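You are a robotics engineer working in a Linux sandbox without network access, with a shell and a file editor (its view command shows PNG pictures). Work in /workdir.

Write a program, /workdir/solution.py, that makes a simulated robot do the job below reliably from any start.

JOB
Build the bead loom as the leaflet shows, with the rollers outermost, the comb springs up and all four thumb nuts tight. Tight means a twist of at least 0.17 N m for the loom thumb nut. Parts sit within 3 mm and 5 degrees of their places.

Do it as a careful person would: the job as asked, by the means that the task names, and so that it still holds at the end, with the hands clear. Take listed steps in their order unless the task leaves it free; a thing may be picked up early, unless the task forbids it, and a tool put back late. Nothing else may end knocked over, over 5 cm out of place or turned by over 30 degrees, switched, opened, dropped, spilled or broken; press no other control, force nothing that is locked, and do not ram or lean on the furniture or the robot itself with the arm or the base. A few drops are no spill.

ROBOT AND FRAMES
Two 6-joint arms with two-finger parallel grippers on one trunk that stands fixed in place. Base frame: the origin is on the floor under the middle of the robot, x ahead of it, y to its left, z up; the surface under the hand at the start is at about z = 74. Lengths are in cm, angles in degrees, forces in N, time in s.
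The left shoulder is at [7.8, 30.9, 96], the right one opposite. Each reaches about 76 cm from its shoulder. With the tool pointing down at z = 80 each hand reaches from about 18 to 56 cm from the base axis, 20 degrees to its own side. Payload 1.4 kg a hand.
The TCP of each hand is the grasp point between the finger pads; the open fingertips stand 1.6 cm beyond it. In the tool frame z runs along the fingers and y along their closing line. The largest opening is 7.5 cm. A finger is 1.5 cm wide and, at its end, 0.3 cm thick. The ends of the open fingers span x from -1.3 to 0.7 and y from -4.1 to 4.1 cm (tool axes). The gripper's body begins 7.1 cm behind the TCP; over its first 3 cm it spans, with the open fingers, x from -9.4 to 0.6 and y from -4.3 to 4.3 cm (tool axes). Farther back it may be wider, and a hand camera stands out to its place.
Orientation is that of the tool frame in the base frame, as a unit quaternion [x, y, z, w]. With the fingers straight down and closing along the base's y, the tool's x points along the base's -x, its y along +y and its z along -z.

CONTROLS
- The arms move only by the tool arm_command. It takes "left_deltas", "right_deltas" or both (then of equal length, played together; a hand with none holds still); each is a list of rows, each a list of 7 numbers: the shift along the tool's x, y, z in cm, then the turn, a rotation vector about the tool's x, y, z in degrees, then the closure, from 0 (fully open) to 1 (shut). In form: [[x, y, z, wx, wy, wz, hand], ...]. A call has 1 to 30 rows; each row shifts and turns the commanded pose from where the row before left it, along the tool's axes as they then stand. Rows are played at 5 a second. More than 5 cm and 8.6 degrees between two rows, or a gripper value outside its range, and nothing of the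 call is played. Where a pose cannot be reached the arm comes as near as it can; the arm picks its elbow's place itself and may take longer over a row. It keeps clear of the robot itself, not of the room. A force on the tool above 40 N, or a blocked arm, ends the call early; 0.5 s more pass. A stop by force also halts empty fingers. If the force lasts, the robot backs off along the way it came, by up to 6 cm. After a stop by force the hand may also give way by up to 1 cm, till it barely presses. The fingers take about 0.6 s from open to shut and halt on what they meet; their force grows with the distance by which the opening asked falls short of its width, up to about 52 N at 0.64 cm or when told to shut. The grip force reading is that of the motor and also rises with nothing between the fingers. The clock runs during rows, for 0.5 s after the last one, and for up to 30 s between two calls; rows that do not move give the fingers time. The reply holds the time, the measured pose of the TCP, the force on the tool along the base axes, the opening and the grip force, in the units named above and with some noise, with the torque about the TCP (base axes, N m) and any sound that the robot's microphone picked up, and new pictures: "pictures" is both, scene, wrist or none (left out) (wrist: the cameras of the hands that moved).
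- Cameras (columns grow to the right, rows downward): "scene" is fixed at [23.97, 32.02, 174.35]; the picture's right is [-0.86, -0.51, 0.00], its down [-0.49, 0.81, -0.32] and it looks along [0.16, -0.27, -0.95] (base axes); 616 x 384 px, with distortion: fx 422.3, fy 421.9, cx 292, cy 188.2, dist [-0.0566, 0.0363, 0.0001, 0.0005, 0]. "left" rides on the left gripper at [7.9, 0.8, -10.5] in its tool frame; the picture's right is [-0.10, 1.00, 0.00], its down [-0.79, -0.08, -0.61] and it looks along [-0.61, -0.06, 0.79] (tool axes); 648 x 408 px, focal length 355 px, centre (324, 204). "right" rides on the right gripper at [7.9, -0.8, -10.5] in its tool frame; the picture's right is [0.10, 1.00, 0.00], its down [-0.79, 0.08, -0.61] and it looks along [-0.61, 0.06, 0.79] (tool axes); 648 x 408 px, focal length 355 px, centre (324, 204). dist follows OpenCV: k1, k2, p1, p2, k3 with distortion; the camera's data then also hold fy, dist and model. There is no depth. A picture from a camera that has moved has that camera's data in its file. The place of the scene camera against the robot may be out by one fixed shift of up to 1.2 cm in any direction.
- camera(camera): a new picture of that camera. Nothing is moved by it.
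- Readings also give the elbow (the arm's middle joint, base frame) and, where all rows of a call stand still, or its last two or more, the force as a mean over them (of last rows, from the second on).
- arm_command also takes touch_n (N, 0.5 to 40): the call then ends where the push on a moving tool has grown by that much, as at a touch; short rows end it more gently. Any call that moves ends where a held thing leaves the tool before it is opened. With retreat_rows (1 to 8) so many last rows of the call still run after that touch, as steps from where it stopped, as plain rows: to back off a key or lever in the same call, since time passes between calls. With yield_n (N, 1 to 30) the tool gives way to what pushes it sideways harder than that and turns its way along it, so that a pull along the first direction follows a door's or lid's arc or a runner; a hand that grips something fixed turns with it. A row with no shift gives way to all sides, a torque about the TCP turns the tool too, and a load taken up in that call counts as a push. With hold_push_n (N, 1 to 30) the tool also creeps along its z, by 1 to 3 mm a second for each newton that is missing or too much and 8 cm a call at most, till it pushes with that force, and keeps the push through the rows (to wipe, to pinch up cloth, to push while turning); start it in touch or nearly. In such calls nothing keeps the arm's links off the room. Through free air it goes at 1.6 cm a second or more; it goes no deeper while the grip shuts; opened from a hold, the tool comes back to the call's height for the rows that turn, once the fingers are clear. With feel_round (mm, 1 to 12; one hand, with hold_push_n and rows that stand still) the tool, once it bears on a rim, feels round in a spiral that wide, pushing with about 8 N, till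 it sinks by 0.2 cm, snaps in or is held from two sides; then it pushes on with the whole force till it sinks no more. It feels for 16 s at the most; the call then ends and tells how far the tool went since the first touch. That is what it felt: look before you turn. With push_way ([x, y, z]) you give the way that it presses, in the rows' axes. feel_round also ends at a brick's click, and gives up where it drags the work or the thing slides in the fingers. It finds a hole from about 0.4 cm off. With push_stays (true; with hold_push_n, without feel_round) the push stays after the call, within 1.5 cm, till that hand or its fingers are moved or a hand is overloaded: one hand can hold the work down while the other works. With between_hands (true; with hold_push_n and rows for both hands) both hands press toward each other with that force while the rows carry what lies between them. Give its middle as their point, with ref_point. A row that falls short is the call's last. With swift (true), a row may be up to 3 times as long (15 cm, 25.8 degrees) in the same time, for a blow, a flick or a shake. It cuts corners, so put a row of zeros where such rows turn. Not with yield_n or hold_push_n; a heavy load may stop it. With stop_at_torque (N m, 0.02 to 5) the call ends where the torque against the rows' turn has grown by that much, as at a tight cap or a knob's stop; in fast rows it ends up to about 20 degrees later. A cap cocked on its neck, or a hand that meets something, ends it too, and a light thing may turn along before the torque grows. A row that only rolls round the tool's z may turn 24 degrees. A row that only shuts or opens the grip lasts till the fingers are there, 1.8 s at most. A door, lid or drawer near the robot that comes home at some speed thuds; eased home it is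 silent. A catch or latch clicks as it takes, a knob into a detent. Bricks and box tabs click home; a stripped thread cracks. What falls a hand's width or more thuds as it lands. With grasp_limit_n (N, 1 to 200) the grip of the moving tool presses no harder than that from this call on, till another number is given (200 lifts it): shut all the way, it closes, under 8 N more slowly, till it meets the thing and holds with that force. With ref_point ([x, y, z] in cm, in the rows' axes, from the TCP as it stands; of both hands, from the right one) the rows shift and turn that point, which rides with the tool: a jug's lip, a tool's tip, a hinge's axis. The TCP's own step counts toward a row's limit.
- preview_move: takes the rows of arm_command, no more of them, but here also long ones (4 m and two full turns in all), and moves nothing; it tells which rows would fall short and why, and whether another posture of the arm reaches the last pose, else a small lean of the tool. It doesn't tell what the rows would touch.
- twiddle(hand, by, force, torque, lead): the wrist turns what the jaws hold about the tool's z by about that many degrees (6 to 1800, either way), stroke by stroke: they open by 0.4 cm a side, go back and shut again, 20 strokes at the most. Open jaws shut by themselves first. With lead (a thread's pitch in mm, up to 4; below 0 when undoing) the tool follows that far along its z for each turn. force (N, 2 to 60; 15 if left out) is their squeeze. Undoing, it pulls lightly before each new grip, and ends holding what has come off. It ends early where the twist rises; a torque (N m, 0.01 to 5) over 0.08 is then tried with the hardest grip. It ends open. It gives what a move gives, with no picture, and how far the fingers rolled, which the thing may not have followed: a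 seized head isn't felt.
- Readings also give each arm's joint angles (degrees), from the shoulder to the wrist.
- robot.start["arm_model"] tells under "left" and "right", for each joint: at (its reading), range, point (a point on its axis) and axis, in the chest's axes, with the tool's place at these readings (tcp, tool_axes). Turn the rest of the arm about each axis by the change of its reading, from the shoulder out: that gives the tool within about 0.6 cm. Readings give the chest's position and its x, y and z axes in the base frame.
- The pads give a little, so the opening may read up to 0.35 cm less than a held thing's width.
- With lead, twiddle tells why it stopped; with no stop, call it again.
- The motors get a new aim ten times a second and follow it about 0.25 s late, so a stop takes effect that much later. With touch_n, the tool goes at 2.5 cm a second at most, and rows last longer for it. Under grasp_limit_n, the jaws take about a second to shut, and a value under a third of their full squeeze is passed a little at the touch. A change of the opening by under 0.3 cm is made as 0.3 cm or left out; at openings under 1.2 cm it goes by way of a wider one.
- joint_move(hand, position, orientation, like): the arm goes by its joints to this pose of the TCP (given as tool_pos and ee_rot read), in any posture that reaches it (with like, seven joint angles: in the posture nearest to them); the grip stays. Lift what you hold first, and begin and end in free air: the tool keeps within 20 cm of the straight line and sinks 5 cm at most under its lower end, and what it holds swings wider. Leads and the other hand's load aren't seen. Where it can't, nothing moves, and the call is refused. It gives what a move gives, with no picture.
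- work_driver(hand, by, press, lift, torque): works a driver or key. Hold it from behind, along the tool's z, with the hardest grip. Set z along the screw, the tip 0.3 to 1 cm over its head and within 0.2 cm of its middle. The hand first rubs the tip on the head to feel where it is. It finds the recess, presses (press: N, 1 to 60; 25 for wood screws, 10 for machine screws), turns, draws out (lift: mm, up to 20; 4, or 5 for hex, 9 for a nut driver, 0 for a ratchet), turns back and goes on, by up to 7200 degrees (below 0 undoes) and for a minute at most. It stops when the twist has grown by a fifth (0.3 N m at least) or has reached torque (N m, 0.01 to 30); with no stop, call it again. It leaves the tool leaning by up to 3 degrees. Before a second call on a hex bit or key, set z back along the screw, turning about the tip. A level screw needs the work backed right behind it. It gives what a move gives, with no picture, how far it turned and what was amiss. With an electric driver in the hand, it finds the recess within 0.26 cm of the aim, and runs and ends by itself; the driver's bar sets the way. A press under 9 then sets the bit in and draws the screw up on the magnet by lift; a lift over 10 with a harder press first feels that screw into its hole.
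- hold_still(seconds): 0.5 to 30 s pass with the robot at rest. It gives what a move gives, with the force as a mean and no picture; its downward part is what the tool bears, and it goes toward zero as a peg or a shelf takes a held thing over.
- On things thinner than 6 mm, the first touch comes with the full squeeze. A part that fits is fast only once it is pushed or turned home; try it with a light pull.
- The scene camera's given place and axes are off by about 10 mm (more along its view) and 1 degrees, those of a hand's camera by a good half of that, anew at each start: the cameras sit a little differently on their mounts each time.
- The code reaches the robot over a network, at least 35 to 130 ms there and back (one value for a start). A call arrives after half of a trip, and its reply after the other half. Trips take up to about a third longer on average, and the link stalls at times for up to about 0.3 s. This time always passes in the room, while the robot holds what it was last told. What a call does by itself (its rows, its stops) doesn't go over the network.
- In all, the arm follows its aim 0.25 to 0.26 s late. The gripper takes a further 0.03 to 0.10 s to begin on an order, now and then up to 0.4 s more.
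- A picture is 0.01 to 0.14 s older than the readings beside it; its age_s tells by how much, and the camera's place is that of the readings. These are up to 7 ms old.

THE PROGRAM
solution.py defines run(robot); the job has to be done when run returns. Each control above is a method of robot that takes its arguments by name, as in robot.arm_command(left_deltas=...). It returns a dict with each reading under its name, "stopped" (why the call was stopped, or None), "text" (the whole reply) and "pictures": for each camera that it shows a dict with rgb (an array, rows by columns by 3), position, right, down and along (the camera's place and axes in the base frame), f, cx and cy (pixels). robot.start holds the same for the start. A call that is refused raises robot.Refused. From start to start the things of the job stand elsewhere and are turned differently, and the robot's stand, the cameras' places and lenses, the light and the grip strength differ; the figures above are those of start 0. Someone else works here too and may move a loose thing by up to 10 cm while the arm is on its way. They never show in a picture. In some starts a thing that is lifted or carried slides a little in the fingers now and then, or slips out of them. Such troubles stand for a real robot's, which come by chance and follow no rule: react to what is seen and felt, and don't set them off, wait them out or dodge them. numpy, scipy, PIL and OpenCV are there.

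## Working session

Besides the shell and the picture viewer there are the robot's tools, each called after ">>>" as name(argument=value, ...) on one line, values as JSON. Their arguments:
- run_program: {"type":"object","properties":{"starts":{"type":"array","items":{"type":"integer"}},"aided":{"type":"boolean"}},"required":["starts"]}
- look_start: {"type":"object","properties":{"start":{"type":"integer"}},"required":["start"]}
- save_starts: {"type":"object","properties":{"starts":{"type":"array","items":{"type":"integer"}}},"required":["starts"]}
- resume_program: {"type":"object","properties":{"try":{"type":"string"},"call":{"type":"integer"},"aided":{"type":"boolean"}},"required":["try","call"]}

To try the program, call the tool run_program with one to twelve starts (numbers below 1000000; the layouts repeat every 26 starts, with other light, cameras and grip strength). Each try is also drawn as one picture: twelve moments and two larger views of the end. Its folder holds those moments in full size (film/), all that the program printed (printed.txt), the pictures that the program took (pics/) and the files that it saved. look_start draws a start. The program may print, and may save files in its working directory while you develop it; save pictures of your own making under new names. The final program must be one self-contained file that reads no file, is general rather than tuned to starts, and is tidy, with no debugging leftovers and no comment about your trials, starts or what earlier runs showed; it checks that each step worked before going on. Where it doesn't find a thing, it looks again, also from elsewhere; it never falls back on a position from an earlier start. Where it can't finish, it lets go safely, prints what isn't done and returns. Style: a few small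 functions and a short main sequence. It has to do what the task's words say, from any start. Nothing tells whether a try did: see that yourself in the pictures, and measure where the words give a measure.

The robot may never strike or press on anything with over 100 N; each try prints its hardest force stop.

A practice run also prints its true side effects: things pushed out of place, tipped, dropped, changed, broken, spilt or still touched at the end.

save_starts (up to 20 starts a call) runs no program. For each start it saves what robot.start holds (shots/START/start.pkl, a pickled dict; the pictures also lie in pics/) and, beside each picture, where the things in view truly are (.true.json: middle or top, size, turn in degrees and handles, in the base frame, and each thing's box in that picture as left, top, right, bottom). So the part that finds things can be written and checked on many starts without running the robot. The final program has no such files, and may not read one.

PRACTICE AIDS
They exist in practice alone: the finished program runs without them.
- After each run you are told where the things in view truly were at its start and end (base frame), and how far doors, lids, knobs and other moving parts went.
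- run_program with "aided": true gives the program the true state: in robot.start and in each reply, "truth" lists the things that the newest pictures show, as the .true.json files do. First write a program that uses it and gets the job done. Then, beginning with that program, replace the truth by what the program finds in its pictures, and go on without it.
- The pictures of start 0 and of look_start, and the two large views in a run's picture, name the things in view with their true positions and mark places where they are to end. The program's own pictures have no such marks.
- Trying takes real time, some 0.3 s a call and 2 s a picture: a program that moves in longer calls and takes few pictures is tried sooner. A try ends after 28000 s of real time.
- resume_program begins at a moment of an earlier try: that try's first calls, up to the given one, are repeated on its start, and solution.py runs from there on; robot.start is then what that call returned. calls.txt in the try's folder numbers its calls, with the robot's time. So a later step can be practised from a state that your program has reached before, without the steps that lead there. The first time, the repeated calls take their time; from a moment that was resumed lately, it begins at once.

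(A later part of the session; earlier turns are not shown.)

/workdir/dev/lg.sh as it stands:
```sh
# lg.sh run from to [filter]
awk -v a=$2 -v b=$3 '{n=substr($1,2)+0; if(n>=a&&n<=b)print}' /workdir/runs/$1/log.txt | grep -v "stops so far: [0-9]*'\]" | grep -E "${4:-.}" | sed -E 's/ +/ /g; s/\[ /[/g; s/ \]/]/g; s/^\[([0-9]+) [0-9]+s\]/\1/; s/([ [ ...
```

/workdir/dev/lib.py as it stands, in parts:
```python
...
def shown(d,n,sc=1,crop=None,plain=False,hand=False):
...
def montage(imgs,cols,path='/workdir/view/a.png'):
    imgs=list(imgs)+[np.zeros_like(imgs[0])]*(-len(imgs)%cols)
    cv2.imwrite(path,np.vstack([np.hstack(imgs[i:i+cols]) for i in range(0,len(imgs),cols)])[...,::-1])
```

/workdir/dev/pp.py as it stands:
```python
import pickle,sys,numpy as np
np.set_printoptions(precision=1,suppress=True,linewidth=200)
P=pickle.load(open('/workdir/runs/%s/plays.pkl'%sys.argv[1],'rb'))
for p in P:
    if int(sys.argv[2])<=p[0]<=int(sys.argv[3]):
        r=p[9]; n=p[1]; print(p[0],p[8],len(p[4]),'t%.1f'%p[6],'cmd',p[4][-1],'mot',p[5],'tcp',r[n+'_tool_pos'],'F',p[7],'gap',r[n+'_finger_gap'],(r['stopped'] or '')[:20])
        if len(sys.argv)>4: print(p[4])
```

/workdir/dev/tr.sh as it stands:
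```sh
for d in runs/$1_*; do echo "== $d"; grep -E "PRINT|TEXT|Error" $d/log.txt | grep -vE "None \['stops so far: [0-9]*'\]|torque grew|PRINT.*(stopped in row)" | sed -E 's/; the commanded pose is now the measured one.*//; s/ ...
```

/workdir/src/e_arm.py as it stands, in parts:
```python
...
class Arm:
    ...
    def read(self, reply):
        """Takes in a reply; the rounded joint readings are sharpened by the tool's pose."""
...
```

>>> run_program(starts=[52,54,57,60,63,65,69,70,72,73,74,75])

```text
start 52: the program ran to its end; ended at 2599 s after 1294 calls; force stops 0; side effects: none; picture: runs/025_start52/film.png
truly, at the start (base frame, cm): loom base middle [47.3, 7.1, 75.1], turned -90.0 degrees; loom cheek middle [47.7, 34.6, 78.5], turned -69.0 degrees; saddle cap middle [61.5, 22.6, 74.7], turned -87.0 degrees; loom cheek middle [52.8, 36.6, 78.5], turned 111.0 degrees; saddle cap middle [60.7, 1.1, 74.7], turned -74.0 degrees; loom cheek middle [57.9, 38.5, 78.5], turned -69.0 degrees; saddle cap middle [63.3, -19.7, 74.7], turned 169.0 degrees; loom cheek middle [63.1, 40.5, 78.5], turned -69.0 degrees; saddle cap middle [61.1, -32.2, 74.7], turned 48.0 degrees; warp roller middle [42.3, -16.7, 75.9], turned -90.0 degrees; comb bar middle [42.3, -26.9, 75.9], turned -90.0 degrees; warp roller middle [42.3, -22.1, 75.9], turned -90.0 degrees; comb bar middle [42.3, -31.5, 75.9], turned -90.0 degrees; loom thumb nut middle [34.3, -37.8, 74.7], turned -52.0 degrees; loom thumb nut middle [58.8, -12.8, 74.7], turned -26.0 degrees; loom thumb nut middle [53.1, -36.3, 74.7], turned -46.0 degrees
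truly, at the end (base frame, cm): loom base middle [47.3, 7.1, 75.1], turned -90.0 degrees; loom cheek middle [51.8, 19.6, 78.7], turned 89.0 degrees; saddle cap middle [51.8, 19.6, 81.3], turned -91.0 degrees; loom cheek middle [42.8, 19.6, 78.7], turned 90.0 degrees; saddle cap middle [42.8, 19.6, 81.3], turned -91.0 degrees; loom cheek middle [51.8, -5.4, 78.7], turned -90.0 degrees; saddle cap middle [42.8, -5.4, 81.3], turned -90.0 degrees; loom cheek middle [42.8, -5.4, 78.7], turned -90.0 degrees; saddle cap middle [51.8, -5.4, 81.3], turned 90.0 degrees; warp roller middle [47.3, 21.6, 79.2], turned -90.0 degrees; comb bar middle [47.3, 17.6, 80.8], turned 90.0 degrees; warp roller middle [47.3, -7.4, 79.2], turned -90.0 degrees; comb bar middle [47.3, -3.4, 80.8], turned -90.0 degrees; loom thumb nut middle [51.8, 19.6, 82.7], turned 58.0 degrees; loom thumb nut middle [51.8, -5.4, 82.7], turned 15.0 degrees; loom thumb nut middle [42.8, -5.4, 82.7], turned -18.0 degrees

start 54: the program ran to its end; ended at 2615 s after 1413 calls; force stops 0; side effects: none; picture: runs/025_start54/film.png
truly, at the start (base frame, cm): loom base middle [40.2, 0.0, 75.1], turned -90.0 degrees; loom cheek middle [36.0, 32.7, 78.5], turned -112.0 degrees; saddle cap middle [53.5, 17.1, 74.7], turned 37.0 degrees; loom cheek middle [41.1, 30.7, 78.5], turned 68.0 degrees; saddle cap middle [54.1, 5.4, 74.7], turned -92.0 degrees; loom cheek middle [46.2, 28.6, 78.5], turned -112.0 degrees; saddle cap middle [54.8, -5.8, 74.7], turned -88.0 degrees; loom cheek middle [51.3, 26.6, 78.5], turned -112.0 degrees; saddle cap middle [55.0, -20.3, 74.7], turned -76.0 degrees; warp roller middle [35.2, -23.8, 75.9], turned -90.0 degrees; comb bar middle [43.3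, -42.7, 75.2], turned -44.0 degrees; warp roller middle [54.2, -39.6, 75.2], turned 148.0 degrees; comb bar middle [29.6, -44.0, 75.2], turned -67.0 degrees; loom thumb nut middle [48.3, -23.8, 74.7], turned 96.0 degrees; loom thumb nut middle [51.0, -34.5, 74.7], turned 140.0 degrees; loom thumb nut middle [25.5, -16.3, 74.7], turned -149.0 degrees
truly, at the end (base frame, cm): loom base middle [40.2, 0.0, 75.1], turned -90.0 degrees; loom cheek middle [44.7, 12.5, 78.7], turned 89.0 degrees; saddle cap middle [35.8, 12.4, 81.3], turned -90.0 degrees; loom cheek middle [44.7, -12.5, 78.7], turned -90.0 degrees; saddle cap middle [44.8, 12.4, 81.3], turned -90.0 degrees; loom cheek middle [35.7, 12.5, 78.7], turned 90.0 degrees; saddle cap middle [44.7, -12.6, 81.3], turned -90.0 degrees; loom cheek middle [35.7, -12.5, 78.7], turned -90.0 degrees; saddle cap middle [35.8, -12.6, 81.3], turned -90.0 degrees; warp roller middle [40.2, -14.5, 79.2], turned -90.0 degrees; comb bar middle [40.2, 10.5, 80.8], turned -90.0 degrees; warp roller middle [40.3, 14.5, 79.2], turned 90.0 degrees; comb bar middle [40.3, -10.5, 80.8], turned -90.0 degrees; loom thumb nut middle [35.7, -12.5, 82.7], turned 160.0 degrees; loom thumb nut middle [44.7, 12.5, 82.7], turned -167.0 degrees; loom thumb nut middle [25.5, -16.3, 74.7], turned -149.0 degrees

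start 57: the program ran to its end; ended at 2367 s after 1129 calls; force stops 0; side effects: none; picture: runs/025_start57/film.png
truly, at the start (base frame, cm): loom base middle [36.7, 10.6, 75.1], turned -90.0 degrees; loom cheek middle [30.9, 43.4, 78.5], turned -104.0 degrees; saddle cap middle [50.8, 29.0, 74.7], turned -71.0 degrees; loom cheek middle [36.2, 42.1, 78.5], turned 76.0 degrees; saddle cap middle [49.5, 16.6, 74.7], turned -73.0 degrees; loom cheek middle [41.6, 40.7, 78.5], turned -104.0 degrees; saddle cap middle [52.3, 7.5, 74.7], turned -117.0 degrees; loom cheek middle [46.9, 39.4, 78.5], turned -104.0 degrees; saddle cap middle [52.7, -28.6, 74.7], turned 164.0 degrees; warp roller middle [31.0, -13.0, 75.9], turned -90.0 degrees; comb bar middle [31.0, -23.2, 75.9], turned -90.0 degrees; warp roller middle [43.7, -33.3, 75.2], turned 153.0 degrees; comb bar middle [31.0, -27.8, 75.9], turned -90.0 degrees; loom thumb nut middle [55.5, -14.7, 74.7], turned 62.0 degrees; loom thumb nut middle [47.8, -15.2, 74.7], turned -36.0 degrees; loom thumb nut middle [55.8, -23.1, 74.7], turned 49.0 degrees
truly, at the end (base frame, cm): loom base middle [36.6, 10.6, 75.1], turned -90.0 degrees; loom cheek middle [41.1, 23.1, 78.7], turned 89.0 degrees; saddle cap middle [32.1, 23.1, 81.3], turned 89.0 degrees; loom cheek middle [41.2, -1.9, 78.7], turned -90.0 degrees; saddle cap middle [41.2, 23.2, 81.3], turned 90.0 degrees; loom cheek middle [32.1, 23.1, 78.7], turned 89.0 degrees; saddle cap middle [32.2, -2.0, 81.3], turned -90.0 degrees; loom cheek middle [32.1, -1.9, 78.7], turned -91.0 degrees; saddle cap middle [41.1, -2.0, 81.3], turned -90.0 degrees; warp roller middle [36.6, 25.2, 79.2], turned -90.0 degrees; comb bar middle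 [36.6, 21.1, 80.8], turned -90.0 degrees; warp roller middle [36.6, -3.9, 79.2], turned -90.0 degrees; comb bar middle [36.7, 0.1, 80.8], turned -90.0 degrees; loom thumb nut middle [32.1, -1.9, 82.7], turned -12.0 degrees; loom thumb nut middle [41.2, -1.9, 82.7], turned -108.0 degrees; loom thumb nut middle [32.1, 23.1, 82.7], turned -52.0 degrees

start 60: the program ran to its end; ended at 2337 s after 1215 calls; force stops 0; side effects: none; picture: runs/025_start60/film.png
truly, at the start (base frame, cm): loom base middle [36.7, 3.5, 75.1], turned -90.0 degrees; loom cheek middle [35.4, 31.2, 78.5], turned -67.0 degrees; saddle cap middle [49.8, 21.9, 74.7], turned -64.0 degrees; loom cheek middle [40.5, 33.3, 78.5], turned 113.0 degrees; saddle cap middle [51.2, 9.6, 74.7], turned -94.0 degrees; loom cheek middle [45.6, 35.4, 78.5], turned -67.0 degrees; saddle cap middle [43.8, -17.7, 74.7], turned -120.0 degrees; loom cheek middle [50.6, 37.5, 78.5], turned -67.0 degrees; saddle cap middle [50.7, -11.4, 74.7], turned -85.0 degrees; warp roller middle [31.7, -20.3, 75.9], turned -90.0 degrees; comb bar middle [31.7, -30.5, 75.9], turned -90.0 degrees; warp roller middle [25.5, -40.6, 75.2], turned 8.0 degrees; comb bar middle [50.4, -35.8, 75.2], turned -128.0 degrees; loom thumb nut middle [49.5, -24.7, 74.7], turned -15.0 degrees; loom thumb nut middle [42.8, -26.9, 74.7], turned -164.0 degrees; loom thumb nut middle [55.1, -27.4, 74.7], turned 96.0 degrees
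truly, at the end (base frame, cm): loom base middle [36.7, 3.5, 75.1], turned -90.0 degrees; loom cheek middle [41.1, -9.0, 78.7], turned -90.0 degrees; saddle cap middle [41.2, 16.0, 81.3], turned -90.0 degrees; loom cheek middle [41.2, 16.0, 78.7], turned 90.0 degrees; saddle cap middle [32.1, -8.9, 81.3], turned -91.0 degrees; loom cheek middle [32.1, -9.0, 78.7], turned -91.0 degrees; saddle cap middle [32.2, 16.1, 81.3], turned -91.0 degrees; loom cheek middle [32.2, 16.0, 78.7], turned 89.0 degrees; saddle cap middle [41.1, -9.0, 81.3], turned -90.0 degrees; warp roller middle [36.7, -10.9, 79.2], turned -90.0 degrees; comb bar middle [36.6, -7.0, 80.8], turned -90.0 degrees; warp roller middle [36.7, 18.0, 79.2], turned 90.0 degrees; comb bar middle [36.8, 14.0, 80.8], turned -90.0 degrees; loom thumb nut middle [32.1, -9.0, 82.7], turned 46.0 degrees; loom thumb nut middle [41.1, -9.0, 82.7], turned 144.0 degrees; loom thumb nut middle [32.2, 16.0, 82.7], turned -132.0 degrees

start 63: the program ran to its end; ended at 3015 s after 1901 calls; force stops 0; side effects: loom nut is still touched; picture: runs/025_start63/film.png
truly, at the start (base frame, cm): loom base middle [47.3, 7.1, 75.1], turned -90.0 degrees; loom cheek middle [38.1, 34.8, 78.5], turned -86.0 degrees; saddle cap middle [59.8, 27.0, 74.7], turned 173.0 degrees; loom cheek middle [43.5, 35.2, 78.5], turned 94.0 degrees; saddle cap middle [60.1, 12.4, 74.7], turned -68.0 degrees; loom cheek middle [49.0, 35.5, 78.5], turned -86.0 degrees; saddle cap middle [62.2, 2.7, 74.7], turned -129.0 degrees; loom cheek middle [54.5, 35.9, 78.5], turned -86.0 degrees; saddle cap middle [61.8, -5.6, 74.7], turned -122.0 degrees; warp roller middle [42.3, -16.7, 75.9], turned -90.0 degrees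; comb bar middle [59.8, -26.3, 75.2], turned -48.0 degrees; warp roller middle [42.3, -22.1, 75.9], turned -90.0 degrees; comb bar middle [50.4, -36.7, 75.2], turned 129.0 degrees; loom thumb nut middle [57.7, -18.7, 74.7], turned -157.0 degrees; loom thumb nut middle [31.9, -9.1, 74.7], turned -86.0 degrees; loom thumb nut middle [62.2, -15.5, 74.7], turned -70.0 degrees
truly, at the end (base frame, cm): loom base middle [47.3, 7.1, 75.1], turned -90.0 degrees; loom cheek middle [51.7, -5.4, 78.7], turned -90.0 degrees; saddle cap middle [51.8, 19.5, 81.3], turned -91.0 degrees; loom cheek middle [51.8, 19.6, 78.7], turned 89.0 degrees; saddle cap middle [42.8, -5.4, 81.3], turned -90.0 degrees; loom cheek middle [42.7, -5.4, 78.7], turned -90.0 degrees; saddle cap middle [42.8, 19.5, 81.3], turned -90.0 degrees; loom cheek middle [42.8, 19.6, 78.7], turned 90.0 degrees; saddle cap middle [51.7, -5.5, 81.3], turned -90.0 degrees; warp roller middle [47.4, 21.6, 79.2], turned -90.0 degrees; comb bar middle [47.3, 17.6, 80.8], turned -90.0 degrees; warp roller middle [47.2, -7.4, 79.2], turned -90.0 degrees; comb bar middle [47.2, -3.4, 80.8], turned 90.0 degrees; loom thumb nut middle [51.7, -5.4, 82.7], turned -115.0 degrees; loom thumb nut middle [51.8, 19.6, 82.7], turned -30.0 degrees; loom thumb nut middle [35.4, 1.3, 76.4], turned -95.0 degrees

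start 65: the program ran to its end; ended at 1278 s after 651 calls; force stops 0; side effects: none; picture: runs/025_start65/film.png
truly, at the start (base frame, cm): loom base middle [43.8, 10.6, 75.1], turned -90.0 degrees; loom cheek middle [39.4, 44.5, 78.5], turned -124.0 degrees; saddle cap middle [57.9, 25.0, 74.7], turned -88.0 degrees; loom cheek middle [43.9, 41.4, 78.5], turned 56.0 degrees; saddle cap middle [57.0, 15.7, 74.7], turned -92.0 degrees; loom cheek middle [48.5, 38.4, 78.5], turned -124.0 degrees; saddle cap middle [57.3, 5.6, 74.7], turned -90.0 degrees; loom cheek middle [53.0, 35.3, 78.5], turned -124.0 degrees; saddle cap middle [57.8, -4.7, 74.7], turned -84.0 degrees; warp roller middle [31.1, -12.0, 75.2], turned 179.0 degrees; comb bar middle [35.9, -34.3, 75.2], turned 165.0 degrees; warp roller middle [59.5, -25.6, 75.2], turned -82.0 degrees; comb bar middle [45.9, -33.9, 75.2], turned 52.0 degrees; loom thumb nut middle [63.3, -16.2, 74.7], turned -138.0 degrees; loom thumb nut middle [49.0, -22.5, 74.7], turned -140.0 degrees; loom thumb nut middle [54.0, -11.5, 74.7], turned -102.0 degrees
truly, at the end (base frame, cm): loom base middle [43.8, 10.6, 75.1], turned -90.0 degrees; loom cheek middle [48.3, 23.1, 78.7], turned 90.0 degrees; saddle cap middle [39.3, 23.2, 81.3], turned -90.0 degrees; loom cheek middle [39.3, -1.9, 78.7], turned -90.0 degrees; saddle cap middle [48.3, 23.1, 81.3], turned -90.0 degrees; loom cheek middle [39.3, 23.1, 78.7], turned 90.0 degrees; saddle cap middle [48.3, -1.8, 81.3], turned -90.0 degrees; loom cheek middle [48.3, -1.9, 78.7], turned -90.0 degrees; saddle cap middle [57.8, -4.7, 74.7], turned -84.0 degrees; warp roller middle [43.8, 25.1, 79.2], turned -90.0 degrees; comb bar middle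 [43.9, 21.1, 80.8], turned -90.0 degrees; warp roller middle [43.8, -3.9, 79.2], turned -90.0 degrees; comb bar middle [43.8, 0.1, 80.8], turned 90.0 degrees; loom thumb nut middle [63.3, -16.2, 74.7], turned -138.0 degrees; loom thumb nut middle [49.0, -22.5, 74.7], turned -140.0 degrees; loom thumb nut middle [54.0, -11.5, 74.7], turned -102.0 degrees

start 69: the program ran to its end; ended at 2360 s after 1187 calls; force stops 0; side effects: none; picture: runs/025_start69/film.png
truly, at the start (base frame, cm): loom base middle [43.8, 17.7, 75.1], turned -90.0 degrees; loom cheek middle [34.2, 47.6, 78.5], turned -95.0 degrees; saddle cap middle [62.2, 42.0, 74.7], turned 74.0 degrees; loom cheek middle [39.7, 47.1, 78.5], turned 85.0 degrees; saddle cap middle [59.1, 27.4, 74.7], turned -89.0 degrees; loom cheek middle [45.1, 46.6, 78.5], turned -95.0 degrees; saddle cap middle [57.4, 12.4, 74.7], turned -114.0 degrees; loom cheek middle [50.6, 46.1, 78.5], turned -95.0 degrees; saddle cap middle [60.0, -4.1, 74.7], turned -59.0 degrees; warp roller middle [38.8, -6.1, 75.9], turned -90.0 degrees; comb bar middle [38.8, -16.3, 75.9], turned -90.0 degrees; warp roller middle [31.0, -25.1, 75.2], turned 24.0 degrees; comb bar middle [54.6, -19.8, 75.2], turned -11.0 degrees; loom thumb nut middle [49.8, -4.3, 74.7], turned -62.0 degrees; loom thumb nut middle [61.8, -12.2, 74.7], turned -110.0 degrees; loom thumb nut middle [56.0, -10.0, 74.7], turned 131.0 degrees
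truly, at the end (base frame, cm): loom base middle [43.7, 17.7, 75.1], turned -90.0 degrees; loom cheek middle [48.2, 30.2, 78.7], turned 90.0 degrees; saddle cap middle [39.2, 30.2, 81.3], turned -90.0 degrees; loom cheek middle [48.3, 5.2, 78.7], turned -90.0 degrees; saddle cap middle [48.2, 5.2, 81.3], turned -90.0 degrees; loom cheek middle [39.3, 5.2, 78.7], turned -90.0 degrees; saddle cap middle [48.2, 30.1, 81.3], turned -90.0 degrees; loom cheek middle [39.2, 30.2, 78.7], turned 90.0 degrees; saddle cap middle [39.3, 5.1, 81.3], turned -90.0 degrees; warp roller middle [43.7, 32.2, 79.2], turned -90.0 degrees; comb bar middle [43.8, 7.2, 80.8], turned -90.0 degrees; warp roller middle [43.7, 3.2, 79.2], turned 90.0 degrees; comb bar middle [43.7, 28.2, 80.8], turned 90.0 degrees; loom thumb nut middle [48.2, 30.2, 82.7], turned 6.0 degrees; loom thumb nut middle [48.3, 5.2, 82.7], turned -69.0 degrees; loom thumb nut middle [39.2, 30.2, 82.7], turned 172.0 degrees

start 70: the program ran to its end; ended at 1400 s after 724 calls; force stops 0; side effects: loom saddle is still touched; picture: runs/025_start70/film.png
truly, at the start (base frame, cm): loom base middle [47.3, 7.1, 75.1], turned -90.0 degrees; loom cheek middle [38.4, 35.7, 78.5], turned -94.0 degrees; saddle cap middle [62.3, 24.3, 74.7], turned -81.0 degrees; loom cheek middle [43.9, 35.3, 78.5], turned 86.0 degrees; saddle cap middle [61.2, 12.3, 74.7], turned -94.0 degrees; loom cheek middle [49.4, 34.9, 78.5], turned -94.0 degrees; saddle cap middle [61.8, 1.2, 74.7], turned -86.0 degrees; loom cheek middle [54.9, 34.5, 78.5], turned -94.0 degrees; saddle cap middle [61.5, -8.2, 74.7], turned -77.0 degrees; warp roller middle [42.3, -16.7, 75.9], turned -90.0 degrees; comb bar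 middle [53.7, -36.3, 75.2], turned -102.0 degrees; warp roller middle [55.1, -23.4, 75.2], turned -127.0 degrees; comb bar middle [36.3, -34.7, 75.2], turned -169.0 degrees; loom thumb nut middle [64.9, -15.1, 74.7], turned -137.0 degrees; loom thumb nut middle [56.2, -14.3, 74.7], turned -70.0 degrees; loom thumb nut middle [66.8, -27.7, 74.7], turned -168.0 degrees
truly, at the end (base frame, cm): loom base middle [47.3, 7.1, 75.1], turned -90.0 degrees; loom cheek middle [51.8, -5.4, 78.7], turned -90.0 degrees; saddle cap middle [42.8, -5.5, 81.3], turned -90.0 degrees; loom cheek middle [42.8, -5.4, 78.7], turned -90.0 degrees; saddle cap middle [51.9, 19.6, 81.3], turned -90.0 degrees; loom cheek middle [51.8, 19.6, 78.7], turned 90.0 degrees; saddle cap middle [61.6, 1.6, 75.1], turned -176.0 degrees; loom cheek middle [42.8, 19.6, 78.7], turned 90.0 degrees; saddle cap middle [51.8, -5.5, 81.3], turned -90.0 degrees; warp roller middle [47.4, 21.5, 79.2], turned -90.0 degrees; comb bar middle [47.4, -3.4, 80.8], turned -90.0 degrees; warp roller middle [47.3, -7.5, 79.2], turned -90.0 degrees; comb bar middle [47.4, 17.6, 80.8], turned 90.0 degrees; loom thumb nut middle [64.9, -15.1, 74.7], turned -137.0 degrees; loom thumb nut middle [56.2, -14.3, 74.7], turned -70.0 degrees; loom thumb nut middle [66.8, -27.7, 74.7], turned -168.0 degrees

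start 72: the program ran to its end; ended at 2720 s after 1324 calls; force stops 0; side effects: none; picture: runs/025_start72/film.png
truly, at the start (base frame, cm): loom base middle [40.2, 7.1, 75.1], turned -90.0 degrees; loom cheek middle [36.6, 36.5, 78.5], turned -79.0 degrees; saddle cap middle [52.3, 25.2, 74.7], turned -100.0 degrees; loom cheek middle [42.0, 37.5, 78.5], turned 101.0 degrees; saddle cap middle [55.5, 12.0, 74.7], turned -98.0 degrees; loom cheek middle [47.4, 38.6, 78.5], turned -79.0 degrees; saddle cap middle [54.8, -0.6, 74.7], turned -84.0 degrees; loom cheek middle [52.8, 39.6, 78.5], turned -79.0 degrees; saddle cap middle [56.1, -31.9, 74.7], turned -133.0 degrees; warp roller middle [35.2, -16.7, 75.9], turned -90.0 degrees; comb bar middle [27.3, -36.9, 75.2], turned -151.0 degrees; warp roller middle [34.8, -32.4, 75.6], turned -146.0 degrees; comb bar middle [47.7, -36.6, 75.2], turned -101.0 degrees; loom thumb nut middle [47.4, -15.8, 74.7], turned 163.0 degrees; loom thumb nut middle [55.6, -20.1, 74.7], turned -66.0 degrees; loom thumb nut middle [54.2, -11.1, 74.7], turned -81.0 degrees
truly, at the end (base frame, cm): loom base middle [40.2, 7.1, 75.1], turned -90.0 degrees; loom cheek middle [44.6, 19.6, 78.7], turned 90.0 degrees; saddle cap middle [44.6, 19.6, 81.3], turned -90.0 degrees; loom cheek middle [35.6, 19.6, 78.7], turned 90.0 degrees; saddle cap middle [35.7, -5.4, 81.3], turned -89.0 degrees; loom cheek middle [44.7, -5.4, 78.7], turned -90.0 degrees; saddle cap middle [44.7, -5.5, 81.3], turned -90.0 degrees; loom cheek middle [35.7, -5.4, 78.7], turned -90.0 degrees; saddle cap middle [35.7, 19.5, 81.3], turned 90.0 degrees; warp roller middle [40.2, 21.6, 79.2], turned -90.0 degrees; comb bar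 middle [40.2, -3.4, 80.8], turned -90.0 degrees; warp roller middle [40.1, -7.4, 79.2], turned -90.0 degrees; comb bar middle [40.1, 17.6, 80.8], turned 90.0 degrees; loom thumb nut middle [44.7, -5.4, 82.7], turned -125.0 degrees; loom thumb nut middle [35.7, -5.4, 82.7], turned 83.0 degrees; loom thumb nut middle [44.6, 19.6, 82.7], turned -168.0 degrees

start 73: the program ran to its end; ended at 819 s after 425 calls; force stops 0; side effects: none; picture: runs/025_start73/film.png
truly, at the start (base frame, cm): loom base middle [40.2, 7.1, 75.1], turned -90.0 degrees; loom cheek middle [39.0, 33.2, 78.5], turned -62.0 degrees; saddle cap middle [54.8, 23.3, 74.7], turned -88.0 degrees; loom cheek middle [43.8, 35.8, 78.5], turned 118.0 degrees; saddle cap middle [57.0, 15.8, 74.7], turned -126.0 degrees; loom cheek middle [48.7, 38.3, 78.5], turned -62.0 degrees; saddle cap middle [58.7, -22.8, 74.7], turned -76.0 degrees; loom cheek middle [53.6, 40.9, 78.5], turned -62.0 degrees; saddle cap middle [53.7, -7.9, 74.7], turned -90.0 degrees; warp roller middle [26.9, -35.5, 75.2], turned 17.0 degrees; comb bar middle [35.2, -26.9, 75.9], turned -90.0 degrees; warp roller middle [35.2, -22.1, 75.9], turned -90.0 degrees; comb bar middle [50.1, -36.0, 75.2], turned 56.0 degrees; loom thumb nut middle [51.8, -26.7, 74.7], turned 66.0 degrees; loom thumb nut middle [25.3, -12.0, 74.7], turned -154.0 degrees; loom thumb nut middle [54.8, -15.8, 74.7], turned -144.0 degrees
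truly, at the end (base frame, cm): loom base middle [40.2, 7.1, 75.1], turned -90.0 degrees; loom cheek middle [44.7, -5.4, 78.7], turned -90.0 degrees; saddle cap middle [54.8, 23.3, 74.7], turned -88.0 degrees; loom cheek middle [44.7, 19.6, 78.7], turned 90.0 degrees; saddle cap middle [57.0, 15.8, 74.7], turned -126.0 degrees; loom cheek middle [35.7, -5.4, 78.7], turned -90.0 degrees; saddle cap middle [58.7, -22.8, 74.7], turned -76.0 degrees; loom cheek middle [35.7, 19.6, 78.7], turned 90.0 degrees; saddle cap middle [53.7, -7.9, 74.7], turned -90.0 degrees; warp roller middle [40.2, -7.4, 79.2], turned 90.0 degrees; comb bar middle [40.2, -3.4, 80.8], turned -90.0 degrees; warp roller middle [40.3, 21.6, 79.2], turned -90.0 degrees; comb bar middle [49.6, -39.7, 74.6], turned 178.0 degrees; loom thumb nut middle [51.8, -26.7, 74.7], turned 66.0 degrees; loom thumb nut middle [25.3, -12.0, 74.7], turned -154.0 degrees; loom thumb nut middle [54.8, -15.8, 74.7], turned -144.0 degrees

start 74: the program ran to its end; ended at 1497 s after 805 calls; force stops 0; side effects: none; picture: runs/025_start74/film.png
truly, at the start (base frame, cm): loom base middle [47.3, 7.1, 75.1], turned -90.0 degrees; loom cheek middle [42.9, 34.1, 78.5], turned -73.0 degrees; saddle cap middle [63.9, 31.1, 74.7], turned 15.0 degrees; loom cheek middle [48.1, 35.8, 78.5], turned 107.0 degrees; saddle cap middle [62.7, 13.7, 74.7], turned -54.0 degrees; loom cheek middle [53.4, 37.4, 78.5], turned -73.0 degrees; saddle cap middle [61.9, 0.2, 74.7], turned -85.0 degrees; loom cheek middle [58.6, 39.0, 78.5], turned -73.0 degrees; saddle cap middle [59.0, -29.1, 74.7], turned -103.0 degrees; warp roller middle [53.1, -37.8, 75.2], turned -78.0 degrees; comb bar middle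 [41.7, -27.5, 75.9], turned -88.0 degrees; warp roller middle [41.5, -22.7, 75.9], turned -88.0 degrees; comb bar middle [41.8, -32.1, 75.9], turned -88.0 degrees; loom thumb nut middle [66.1, -17.7, 74.7], turned -86.0 degrees; loom thumb nut middle [53.2, -15.6, 74.7], turned 86.0 degrees; loom thumb nut middle [60.1, -19.1, 74.7], turned 44.0 degrees
truly, at the end (base frame, cm): loom base middle [47.3, 7.1, 75.1], turned -90.0 degrees; loom cheek middle [51.8, 19.6, 78.7], turned 90.0 degrees; saddle cap middle [42.8, 19.6, 81.3], turned 90.0 degrees; loom cheek middle [42.8, 19.6, 78.7], turned 90.0 degrees; saddle cap middle [51.8, 19.5, 81.3], turned -90.0 degrees; loom cheek middle [42.8, -5.4, 78.7], turned -90.0 degrees; loom cheek middle [51.8, -5.4, 78.7], turned -90.0 degrees; saddle cap middle [51.8, -5.5, 81.3], turned -90.0 degrees; warp roller middle [47.3, 21.6, 79.2], turned -90.0 degrees; comb bar middle [47.3, -3.5, 80.8], turned -90.0 degrees; warp roller middle [47.3, -7.4, 79.2], turned -90.0 degrees; comb bar middle [47.3, 17.6, 80.8], turned 90.0 degrees; loom thumb nut middle [66.1, -17.7, 74.7], turned -86.0 degrees; loom thumb nut middle [53.2, -15.6, 74.7], turned 86.0 degrees; loom thumb nut middle [60.1, -19.1, 74.7], turned 44.0 degrees; loom thumb nut middle [63.7, -23.5, 74.7], turned -133.0 degrees

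start 75: the program ran to its end; ended at 3161 s after 1901 calls; force stops 0; side effects: loom nut is still touched; picture: runs/025_start75/film.png
truly, at the start (base frame, cm): loom base middle [47.3, 7.1, 75.1], turned -90.0 degrees; loom cheek middle [37.3, 34.3, 78.5], turned -91.0 degrees; saddle cap middle [60.1, 29.0, 74.7], turned 37.0 degrees; loom cheek middle [42.8, 34.3, 78.5], turned 89.0 degrees; saddle cap middle [60.2, 13.4, 74.7], turned -113.0 degrees; loom cheek middle [48.3, 34.2, 78.5], turned -91.0 degrees; saddle cap middle [62.1, 3.3, 74.7], turned -107.0 degrees; loom cheek middle [53.8, 34.1, 78.5], turned -91.0 degrees; saddle cap middle [63.3, -6.9, 74.7], turned -116.0 degrees; warp roller middle [42.4, -16.6, 75.9], turned -94.0 degrees; comb bar middle [34.4, -23.9, 75.2], turned 179.0 degrees; warp roller middle [51.8, -35.8, 75.2], turned -32.0 degrees; comb bar middle [39.1, -34.4, 75.5], turned -178.0 degrees; loom thumb nut middle [61.0, -34.2, 74.7], turned 164.0 degrees; loom thumb nut middle [63.3, -16.0, 74.7], turned 18.0 degrees; loom thumb nut middle [64.1, -26.5, 74.7], turned 67.0 degrees
truly, at the end (base frame, cm): loom base middle [47.2, 7.1, 75.1], turned -90.0 degrees; loom cheek middle [51.8, -5.3, 78.7], turned -90.0 degrees; saddle cap middle [42.7, 19.6, 81.3], turned -90.0 degrees; loom cheek middle [51.6, 19.6, 78.7], turned 90.0 degrees; saddle cap middle [51.7, 19.7, 81.3], turned 90.0 degrees; loom cheek middle [42.8, -5.4, 78.7], turned -90.0 degrees; saddle cap middle [51.8, -5.4, 81.3], turned -90.0 degrees; loom cheek middle [42.6, 19.6, 78.7], turned 90.0 degrees; saddle cap middle [42.8, -5.4, 81.3], turned -90.0 degrees; warp roller middle [47.1, 21.6, 79.2], turned -90.0 degrees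; comb bar middle [47.1, 17.6, 80.8], turned -90.0 degrees; warp roller middle [47.2, -7.4, 79.2], turned 91.0 degrees; comb bar middle [47.3, -3.4, 80.8], turned 91.0 degrees; loom thumb nut middle [42.6, 19.6, 82.7], turned 87.0 degrees; loom thumb nut middle [51.6, 19.6, 82.7], turned 12.0 degrees; loom thumb nut middle [51.8, -5.3, 83.3], turned 140.0 degrees
```

```bash
cd /workdir; N=12 W=110 bash dev/tr.sh 025
```

```text
== runs/025_start52
515 cap: the cap is not where it was
1159  stopped in row 19 (right hand): the held thing left the tool
1294 The loom is built.
== runs/025_start54
569  None ["left : row 4 (row 4: the arm would meet the robot's body; short by 0.4 cm and 0.0 degrees)"]
571  None ["left : row 2 (row 2: the arm would meet the robot's body; short by 0.4 cm and 0.0 degrees)"]
573  None ["left : row 2 (row 2: the arm would meet the robot's body; short by 0.4 cm and 0.0 degrees)"]
575  None ["left : row 2 (row 2: the arm would meet the robot's body; short by 0.4 cm and 0.0 degrees)"]
577  None ["left : row 1 (row 1: the arm would meet the robot's body; short by 0.3 cm and 0.0 degrees)"]
579  None ["left : row 2 (row 2: the arm would meet the robot's body; short by 0.4 cm and 0.0 degrees)"]
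581  None ["left : row 1 (row 1: the arm would meet the robot's body; short by 0.3 cm and 0.0 degrees)"]
583  None ["left : row 2 (row 2: the arm would meet the robot's body; short by 0.4 cm and 0.0 degrees)"]
584 thumb nut: the fingers do not get round the thumb nut
596  None ["left : row 3 (row 3: the arm would meet the robot's body; short by 0.5 cm and 0.0 degrees)"]
598  None ["left : row 3 (row 3: the arm would meet the robot's body; short by 1.0 cm and 1.0 degrees)"]
600  None ["left : row 2 (row 2: the arm would meet the robot's body; short by 0.5 cm and 1.0 degrees)"]
== runs/025_start57
277 roller: the roller is not where it was
1129 The loom is built.
== runs/025_start60
289 roller: the roller does not sit right
914  stopped in row 13 (right hand): the held thing left the tool
1215 The loom is built.
== runs/025_start63
797 cheek: the cheek does not go into its place
1204 cap: the cap is not where it was
1316 cap: the fingers do not get round the cap
1704 thumb nut: the fingers missed the thumb nut
    if CALLS[0]>=MAXCALLS[0]: raise SystemError('call cap')
SystemError: call cap
== runs/025_start65
533 cap: the cap is not where it was
543 cap: the cap is not where it was
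553 cap: the cap is not where it was
562 cap: the cap is not where it was
571 cap: the cap is not where it was
581 cap: the cap is not where it was
591 cap: the cap is not where it was
601 cap: the cap is not where it was
611 cap: the cap is not where it was
620 cap: the cap is not where it was
630 cap: the cap is not where it was
640 cap: the cap is not where it was
== runs/025_start69
728  stopped in row 10 (left hand): the held thing left the tool
1187 The loom is built.
== runs/025_start70
282 roller: the roller is not where it was
456 cap: the cap is not where it was
547 cap: the cap is not where it was
557 cap: the cap is not where it was
568 cap: the cap is not where it was
578 cap: the cap is not where it was
587 cap: the cap is not where it was
635 cap: the cap is not where it was
644 cap: the cap is not where it was
653 cap: the cap is not where it was
662 cap: the cap is not where it was
672 cap: the cap is not where it was
== runs/025_start72
301 cheek: the cheek does not go into its place
1324 The loom is built.
== runs/025_start73
361  stopped in row 10 (right hand): the held thing left the tool
368 comb bar: no way to bring a comb bar to its place
373 comb bar: no way to bring a comb bar to its place
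378 comb bar: no way to bring a comb bar to its place
383 comb bar: no way to bring a comb bar to its place
388 comb bar: no way to bring a comb bar to its place
393 comb bar: no way to bring a comb bar to its place
398 comb bar: no way to bring a comb bar to its place
403 comb bar: no way to bring a comb bar to its place
408 comb bar: no way to bring a comb bar to its place
413 comb bar: no way to bring a comb bar to its place
418 comb bar: no way to bring a comb bar to its place
== runs/025_start74
532 cap: the cap is not where it was
541 cap: the cap is not where it was
551 cap: the cap is not where it was
595 cap: the cap is not where it was
604 cap: the cap is not where it was
614 cap: the cap is not where it was
682 cap: the cap is not where it was
691 cap: the cap is not where it was
700 cap: the cap is not where it was
750 cap: the cap is not where it was
759 cap: the cap is not where it was
768 cap: the cap is not where it was
== runs/025_start75
279 roller: the roller is not where it was
706  stopped in row 6 (right hand): the held thing left the tool
1019  stopped in row 24 (right hand): the held thing left the tool
1688 thumb nut: the thumb nut does not go into its place
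1718  stopped in row 9 (right hand): the held thing left the tool
    if CALLS[0]>=MAXCALLS[0]: raise SystemError('call cap')
SystemError: call cap
```

```bash
cd /workdir && for a in "65 525 545" "70 540 550" "74 524 545"; do set -- $a; echo == $1; W=150 bash dev/lg.sh 025_start$1 $2 $3 "CAP|plan |PRINT" | head -12; done; W=150 bash dev/lg.sh 025_start70 445 470 "CAP|plan |PRINT"
```

```text
== 65
525 v133 CAP n76 e0.88 c0.91 at [48.3 1.03 81.63] d [-. -. -.01] [.02 .05 -.01]
529 v134 CAP n66 e0.94 c1.00 at [48. 1.13 81.19] d [.03 .05 -.01] [.4 -.29 .09]
529 plan cap right seat 2 cost 5.1 w 6.8 pick [56.88 -1.34 76.71] [.38 .06 -.92] put z [.38 .02 -.92]
533 v135 CAP n0 e0.00 c0.00 at [57.56 -1.23 74.6] d [. . .] [. . .]
533 v135 CAP n0 e0.00 c0.00 at [57.56 -1.23 74.6] d [. . .] [. . .]
533 PRINT cap: the cap is not where it was
540 v137 patch CAP 1917 n94 e0.96 c0.97 [57.5 -1.21 74.59 .01 -.05 -80.89]
540 plan cap right seat 2 cost 5.4 w 6.8 pick [56.82 -1.32 76.7] [.38 .06 -.92] put z [.38 .02 -.92]
543 v138 CAP n0 e0.00 c0.00 at [57.5 -1.21 74.59] d [. . .] [-. . .]
543 v138 CAP n0 e0.00 c0.00 at [57.5 -1.21 74.59] d [. . .] [-. . .]
543 PRINT cap: the cap is not where it was
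== 70
540 v131 CAP n77 e0.87 c0.94 at [50.88 20.5 81.2] d [-. . -.01] [.01 .02 -.01]
544 v132 CAP n68 e0.94 c0.98 at [50.69 20.34 81.2] d [.02 .03 .04] [.35 -.11 -.02]
544 plan cap left seat 2 cost 7.6 w 2.3 pick [60.62 25.35 76.01] [.23 -.45 -.86] put z [.19 -.46 -.87]
547 v133 CAP n14 e0.00 c0.00 at [60.89 24.76 74.58] d [. . .] [. -. -.]
547 v133 CAP n14 e0.00 c0.00 at [60.89 24.76 74.58] d [. . .] [. -. -.]
547 PRINT cap: the cap is not where it was
== 74
529 plan cap left seat 0 cost 13.3 w 6.8 pick [60.94 1.9 76.06] [.59 -.15 -.79] put z [.57 -.2 -.79]
532 v135 CAP n0 e0.00 c0.00 at [61.71 1.74 74.58] d [. . .] [. . .]
532 v135 CAP n0 e0.00 c0.00 at [61.71 1.74 74.58] d [. . .] [. . .]
532 PRINT cap: the cap is not where it was
538 v137 patch CAP 1859 n94 e1.00 c0.99 [61.99 2.14 74.59 .05 -.1 96.23]
538 plan cap left seat 0 cost 13.7 w 6.8 pick [61.21 2.28 76.07] [.59 -.14 -.79] put z [.57 -.2 -.79]
541 v138 CAP n0 e0.00 c0.00 at [61.99 2.14 74.59] d [. . .] [. -. -.]
541 v138 CAP n0 e0.00 c0.00 at [61.99 2.14 74.59] d [. . .] [. -. -.]
541 PRINT cap: the cap is not where it was
452 plan cap left seat 1 cost 5.0 w 6.8 pick [59.64 13.15 76.23] [.38 -.02 -.92] put z [.38 .01 -.92]
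456 v112 CAP n0 e0.00 c0.00 at [60.13 13.12 74.58] d [. . .] [-. . .]
456 v112 CAP n0 e0.00 c0.00 at [60.13 13.12 74.58] d [. . .] [-. . .]
456 PRINT cap: the cap is not where it was
462 v114 patch CAP 1833 n94 e1.00 c0.95 [60.4 13.5 74.59 .03 -.03 -92.28]
462 plan cap right seat 0 cost 6.7 w 6.8 pick [60.35 -7.17 76.59] [.48 .13 -.87] put z [.5 .02 -.87]
466 v115 CAP n94 e0.90 c0.97 at [61.32 -7.02 74.47] d [.11 -.09 -.11] [-.04 .03 -.08]
468 v116 CAP n94 e0.90 c0.99 at [61.38 -6.94 74.42] d [.06 .08 -.05] [-.07 -. .04]
```

```bash
cd /workdir && python3 - <<'E'
exec(open('/workdir/dev/lib.py').read())
montage([shown('/workdir/runs/025_start%d'%s,n,1,None,True) for s,n in [(65,135),(70,133),(74,135),(70,112)]],2)
E
```

```text
(no output)
```

View /workdir/view/a.png

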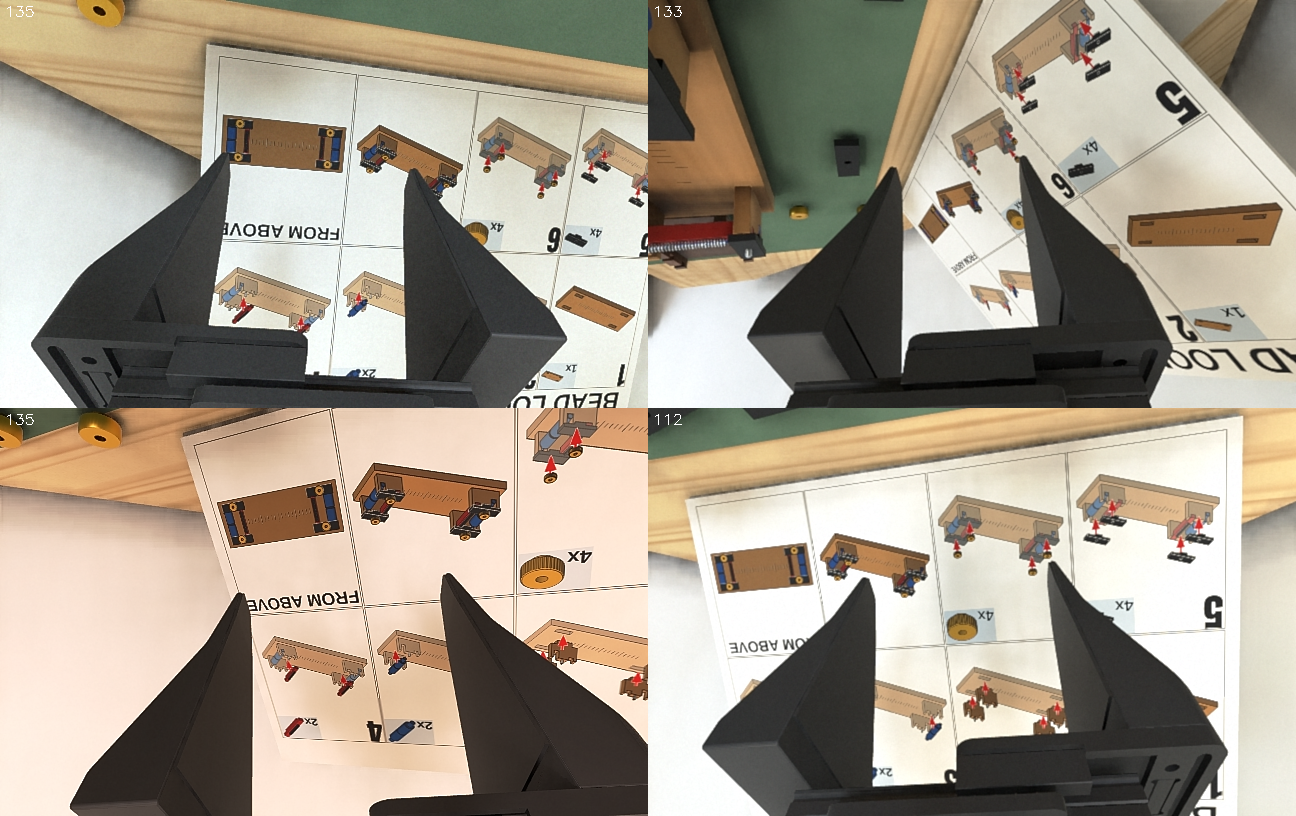

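```bash
cd /workdir && W=150 bash dev/lg.sh 025_start54 0 80 "thumb nut None|base \["; W=130 bash dev/lg.sh 025_start54 560 1420 "plan |PRINT|CHECKPOINT (put|tight)" | cut -c1-110 | head -40; python3 dev/pp.py 025_start54 566 572 | cut -c1-150
```

```text
70 base [39.43 -1.12 74. . . -.08] rack [42.84 28.41 74.04 .02 -.03 67.58] tray [34.12 -31.38 74. .01 .01 .24]
70 thumb nut None [47.33 -24.93 74.69] [-.01 -.01 60.74]
70 thumb nut None [50.11 -35.69 74.69] [-.01 -.01 63.17]
70 thumb nut None [54.88 -30.67 74.7] [.04 -.03 -108.76]
70 thumb nut None [24.74 -17.3 74.69] [.02 . -25.5]
584 PRINT thumb nut: the fingers do not get round the thumb nut
589 plan thumb nut left seat 1 cost .8 w 2.4 pick [24.76 -17.52 75.99] [.11 -.08 -.99] put z [.02 .13 -.99]
611 PRINT thumb nut: the fingers do not get round the thumb nut
616 plan thumb nut right seat 0 cost .8 w 2.4 pick [54.88 -30.67 75.9] [. -. -1.] put z [. . -1.]
657 CHECKPOINT put real 1603 cpu 91
742 CHECKPOINT tight real 1889 cpu 94
742 plan thumb nut left seat 1 cost .3 w 2.4 pick [24.75 -17.58 76.04] [.12 .05 -.99] put z [.02 .13 -.99]
769 PRINT thumb nut: the fingers do not get round the thumb nut
774 plan thumb nut left seat 1 cost 1.3 w 2.4 pick [24.64 -17.53 76.28] [.11 -.08 -.99] put z [.02 .13 -.99]
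799 PRINT thumb nut: the fingers do not get round the thumb nut
804 plan thumb nut left seat 1 cost 1.6 w 2.4 pick [24.67 -17.44 76.09] [.11 -.08 -.99] put z [.02 .13 -.99]
827 PRINT thumb nut: the fingers do not get round the thumb nut
832 plan thumb nut left seat 1 cost 2.3 w 2.4 pick [24.73 -17.38 76.3] [.11 -.08 -.99] put z [.02 .13 -.99]
858 PRINT thumb nut: the fingers do not get round the thumb nut
863 plan thumb nut right seat 2 cost 2.0 w 2.4 pick [47.33 -24.93 75.89] [. -. -1.] put z [. . -1.]
901 CHECKPOINT put real 2192 cpu 114
977 CHECKPOINT tight real 2528 cpu 118
977 plan thumb nut left seat 1 cost .3 w 2.4 pick [24.74 -17.41 76.11] [.11 -.08 -.99] put z [.02 .13 -.99]
1004 PRINT thumb nut: the fingers do not get round the thumb nut
1009 plan thumb nut left seat 1 cost .6 w 2.4 pick [24.63 -17.45 76.11] [.11 -.08 -.99] put z [.02 .13 -.99]
1031 PRINT thumb nut: the fingers do not get round the thumb nut
1036 plan thumb nut left seat 1 cost .8 w 2.4 pick [24.65 -17.44 76.11] [.11 -.08 -.99] put z [.02 .13 -.99]
1058 PRINT thumb nut: the fingers do not get round the thumb nut
1063 plan thumb nut left seat 1 cost 2.3 w 2.4 pick [24.65 -17.36 76.51] [.11 -.08 -.99] put z [.13 -. -.99]
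1085 PRINT thumb nut: the fingers do not get round the thumb nut
1090 plan thumb nut left seat 1 cost 1.1 w 2.4 pick [24.71 -17.38 76.12] [.1 -.08 -.99] put z [.02 .13 -.99]
1113 PRINT thumb nut: the fingers do not get round the thumb nut
1118 plan thumb nut left seat 1 cost 3.7 w 2.4 pick [24.63 -17.47 76.13] [.1 -.08 -.99] put z [.02 .13 -.99]
1140 PRINT thumb nut: the fingers do not get round the thumb nut
1145 plan thumb nut right seat None cost 7.6 w 2.4 pick [50.11 -35.69 76.29] [. -. -1.] put z [. . -1.]
1173 plan thumb nut left seat 1 cost 2.9 w 2.4 pick [39.46 2.86 78.24] [. -.01 -1.] put z [. -. -1.]
1215 CHECKPOINT put real 2873 cpu 141
1304 CHECKPOINT tight real 3138 cpu 147
1304 plan thumb nut left seat 3 cost .7 w 2.4 pick [24.61 -17.48 76.15] [.1 -.08 -.99] put z [.04 .12 -.99]
1331 PRINT thumb nut: the fingers do not get round the thumb nut
1336 plan thumb nut left seat 3 cost 1.4 w 2.4 pick [24.63 -17.41 76.34] [.1 -.08 -.99] put z [.04 .12 -.99]
1359 PRINT thumb nut: the fingers do not get round the thumb nut
1364 plan thumb nut left seat 3 cost 1.2 w 2.4 pick [24.66 -17.46 76.14] [.1 -.08 -.99] put z [.05 .12 -.99]
1386 PRINT thumb nut: the fingers do not get round the thumb nut
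1391 plan thumb nut left seat 3 cost .9 w 2.4 pick [24.53 -17.43 76.53] [.1 -.08 -.99] put z [.13 -. -.99]
566 rest 2 t1053.6 cmd [-65.8  65.2  47.6  58.    2.4  31.2] mot [-65.8  65.6  47.7  58.3   1.9  30.7] tcp [25.23, -16.94, 78.34] F [0.2, -1.5, -0.7] 
567 sink 4 t1055.1 cmd [-65.7  68.   47.5  57.8   2.4  31.1] mot [-65.9  65.8  47.7  58.3   2.   30.7] tcp [25.18, -16.91, 78.21] F [0.2, 0.1, 1.2] ga
568 sink 4 t1056.5 cmd [-65.9  68.   47.5  57.8   2.5  31.1] mot [-65.9  66.   47.7  58.3   2.   30.7] tcp [25.11, -16.87, 78.02] F [-1.0, 1.0, 0.8] g
570 follow 8 t1058.7 cmd [-66.1  68.1  50.8  54.2   1.9  30.7] mot [-66.1  65.9  49.1  56.9   1.9  30.7] tcp [24.93, -16.8, 77.48] F [-1.2, 1.5, -0.7]
572 sink 4 t1060.5 cmd [-65.9  69.   48.9  56.3   2.5  31.2] mot [-66.   66.4  49.1  56.8   1.9  30.7] tcp [24.94, -16.7, 77.05] F [-0.7, 2.9, -0.2] g
```

```bash
cd /workdir && W=150 bash dev/lg.sh 025_start73 340 370 "plan |PRINT|COMB|TEXT|taken|settle" | head -20; python3 dev/pp.py 025_start73 352 362 | cut -c1-160
```

```text
345 v90 COMB n120 e0.91 c1.00 at [39.52 -4.67 80.16] d [. . -.] [.01 .03 .05]
349 v91 COMB n101 e0.73 c1.00 at [39.6 -4.71 80.25] d [-.01 .03 .05] [.28 .11 .16]
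349 v91 COMB n90 e0.80 c1.00 at [39.57 -4.67 80.2] d [-.04 .07 .] [.46 .48 .37]
349 plan comb bar right seat None cost 3.9 w 1.2 pick [45.68 -35.08 76.2] [.11 -.07 -.99] put z [. .13 -.99]
352 v92 COMB n162 e0.96 c1.00 at [49.1 -37.74 74.63] d [-.18 -.21 .02] [.02 -. -.89]
354 v93 COMB n163 e0.96 c1.00 at [49.07 -37.77 74.64] d [-.03 -.02 .01] [.04 .07 -.07]
355 settle in 1 miss [-.07 .02 -.49 .06 .68 -.17]
356 settle in 0 miss [.08 .07 -.24 -.03 .39 -.09]
360 v94 COMB n113 e0.98 c1.00 at [48.95 -37.67 76.95] d [. -.02 .02] [.05 .03 -.15]
360 taken F [-1.6 -.5 .2] gap 1.08 lag [.05 -.39 -.23 -.6 .49 .48]
360 CHECKPOINT taken real 945 cpu 56
361 TEXT arm_command stopped in row 10 (right hand): the held thing left the tool; the commanded pose is now the measured one ['stopped in row 10 (rig
362 PRINT comb bar: stopped in row 10 (right hand): the held thing left the tool; the commanded pose is now the measured one
368 v96 patch COMB 2107 n102 e0.78 c1.00 [49.17 -41.33 74.59 72.13 -64.61 -64.59]
368 v96 patch COMB 2107 n111 e0.63 c1.00 [48.67 -41.21 75.33 72.1 -64.6 -64.66]
368 PRINT comb bar: no way to bring a comb bar to its place
352 rest 2 t686.7 cmd [ -5.9  40.9  89.2  42.4  -3.6 -26.1] mot [ -6.   41.3  89.4  42.9  -4.  -26.7] tcp [46.57, -33.48, 80.01] F [-0.1, -0.2, 0.6] gap 2.6 
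353 follow 8 t689.1 cmd [ -6.9  44.7  91.9  37.6  -4.2 -28. ] mot [ -6.4  43.3  91.1  38.7  -4.1 -26.8] tcp [46.64, -33.78, 77.92] F [1.2, -0.7, 1.1] gap 2.6 
354 rest 2 t690.1 cmd [ -6.1  42.9  90.8  38.2  -3.5 -26.2] mot [ -6.2  43.2  91.1  38.7  -4.  -26.7] tcp [46.68, -33.6, 78.0] F [-0.9, 0.8, -0.4] gap 2.6 
355 pulse 2 t691.2 cmd [ -6.2  43.2  90.9  37.8  -3.5 -26.5] mot [ -6.2  43.6  91.1  38.   -4.  -27. ] tcp [46.84, -33.62, 77.69] F [0.5, 0.5, -1.3] gap 2.6 
356 follow 8 t693.4 cmd [ -6.4  46.8  92.7  34.8  -4.2 -28.1] mot [ -6.4  45.1  92.3  35.7  -4.1 -27.1] tcp [46.57, -33.71, 76.24] F [-0.6, 0.6, 1.6] gap 2.6 
357 set_gap 4 t695.0 cmd [ -6.3  44.7  92.   35.2  -3.5 -26.5] mot [ -6.3  45.   92.3  35.7  -4.  -27.1] tcp [46.62, -33.62, 76.32] F [0.9, 0.9, 0.0] gap 1.08 
358 follow 9 t697.4 cmd [ -6.4  40.2  89.7  41.   -4.1 -27.1] mot [ -6.4  42.2  91.2  39.8  -4.1 -27.1] tcp [46.47, -33.69, 78.68] F [-0.1, -0.8, -2.2] gap 1.08
360 rest 2 t699.3 cmd [ -6.1  41.9  90.9  39.2  -3.5 -26.6] mot [ -6.1  42.3  91.2  39.8  -4.  -27.1] tcp [46.49, -33.52, 78.61] F [-1.6, -0.5, 0.2] gap 1.08 
362 follow 34 t703.3 cmd [ 52.8  33.1 110.2  31.    3.9  37.7] mot [ -3.5  34.   78.9  58.9  -3.9 -24.1] tcp [47.07, -31.88, 89.43] F [0.2, -0.1, -0.8] gap 0.0 
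```

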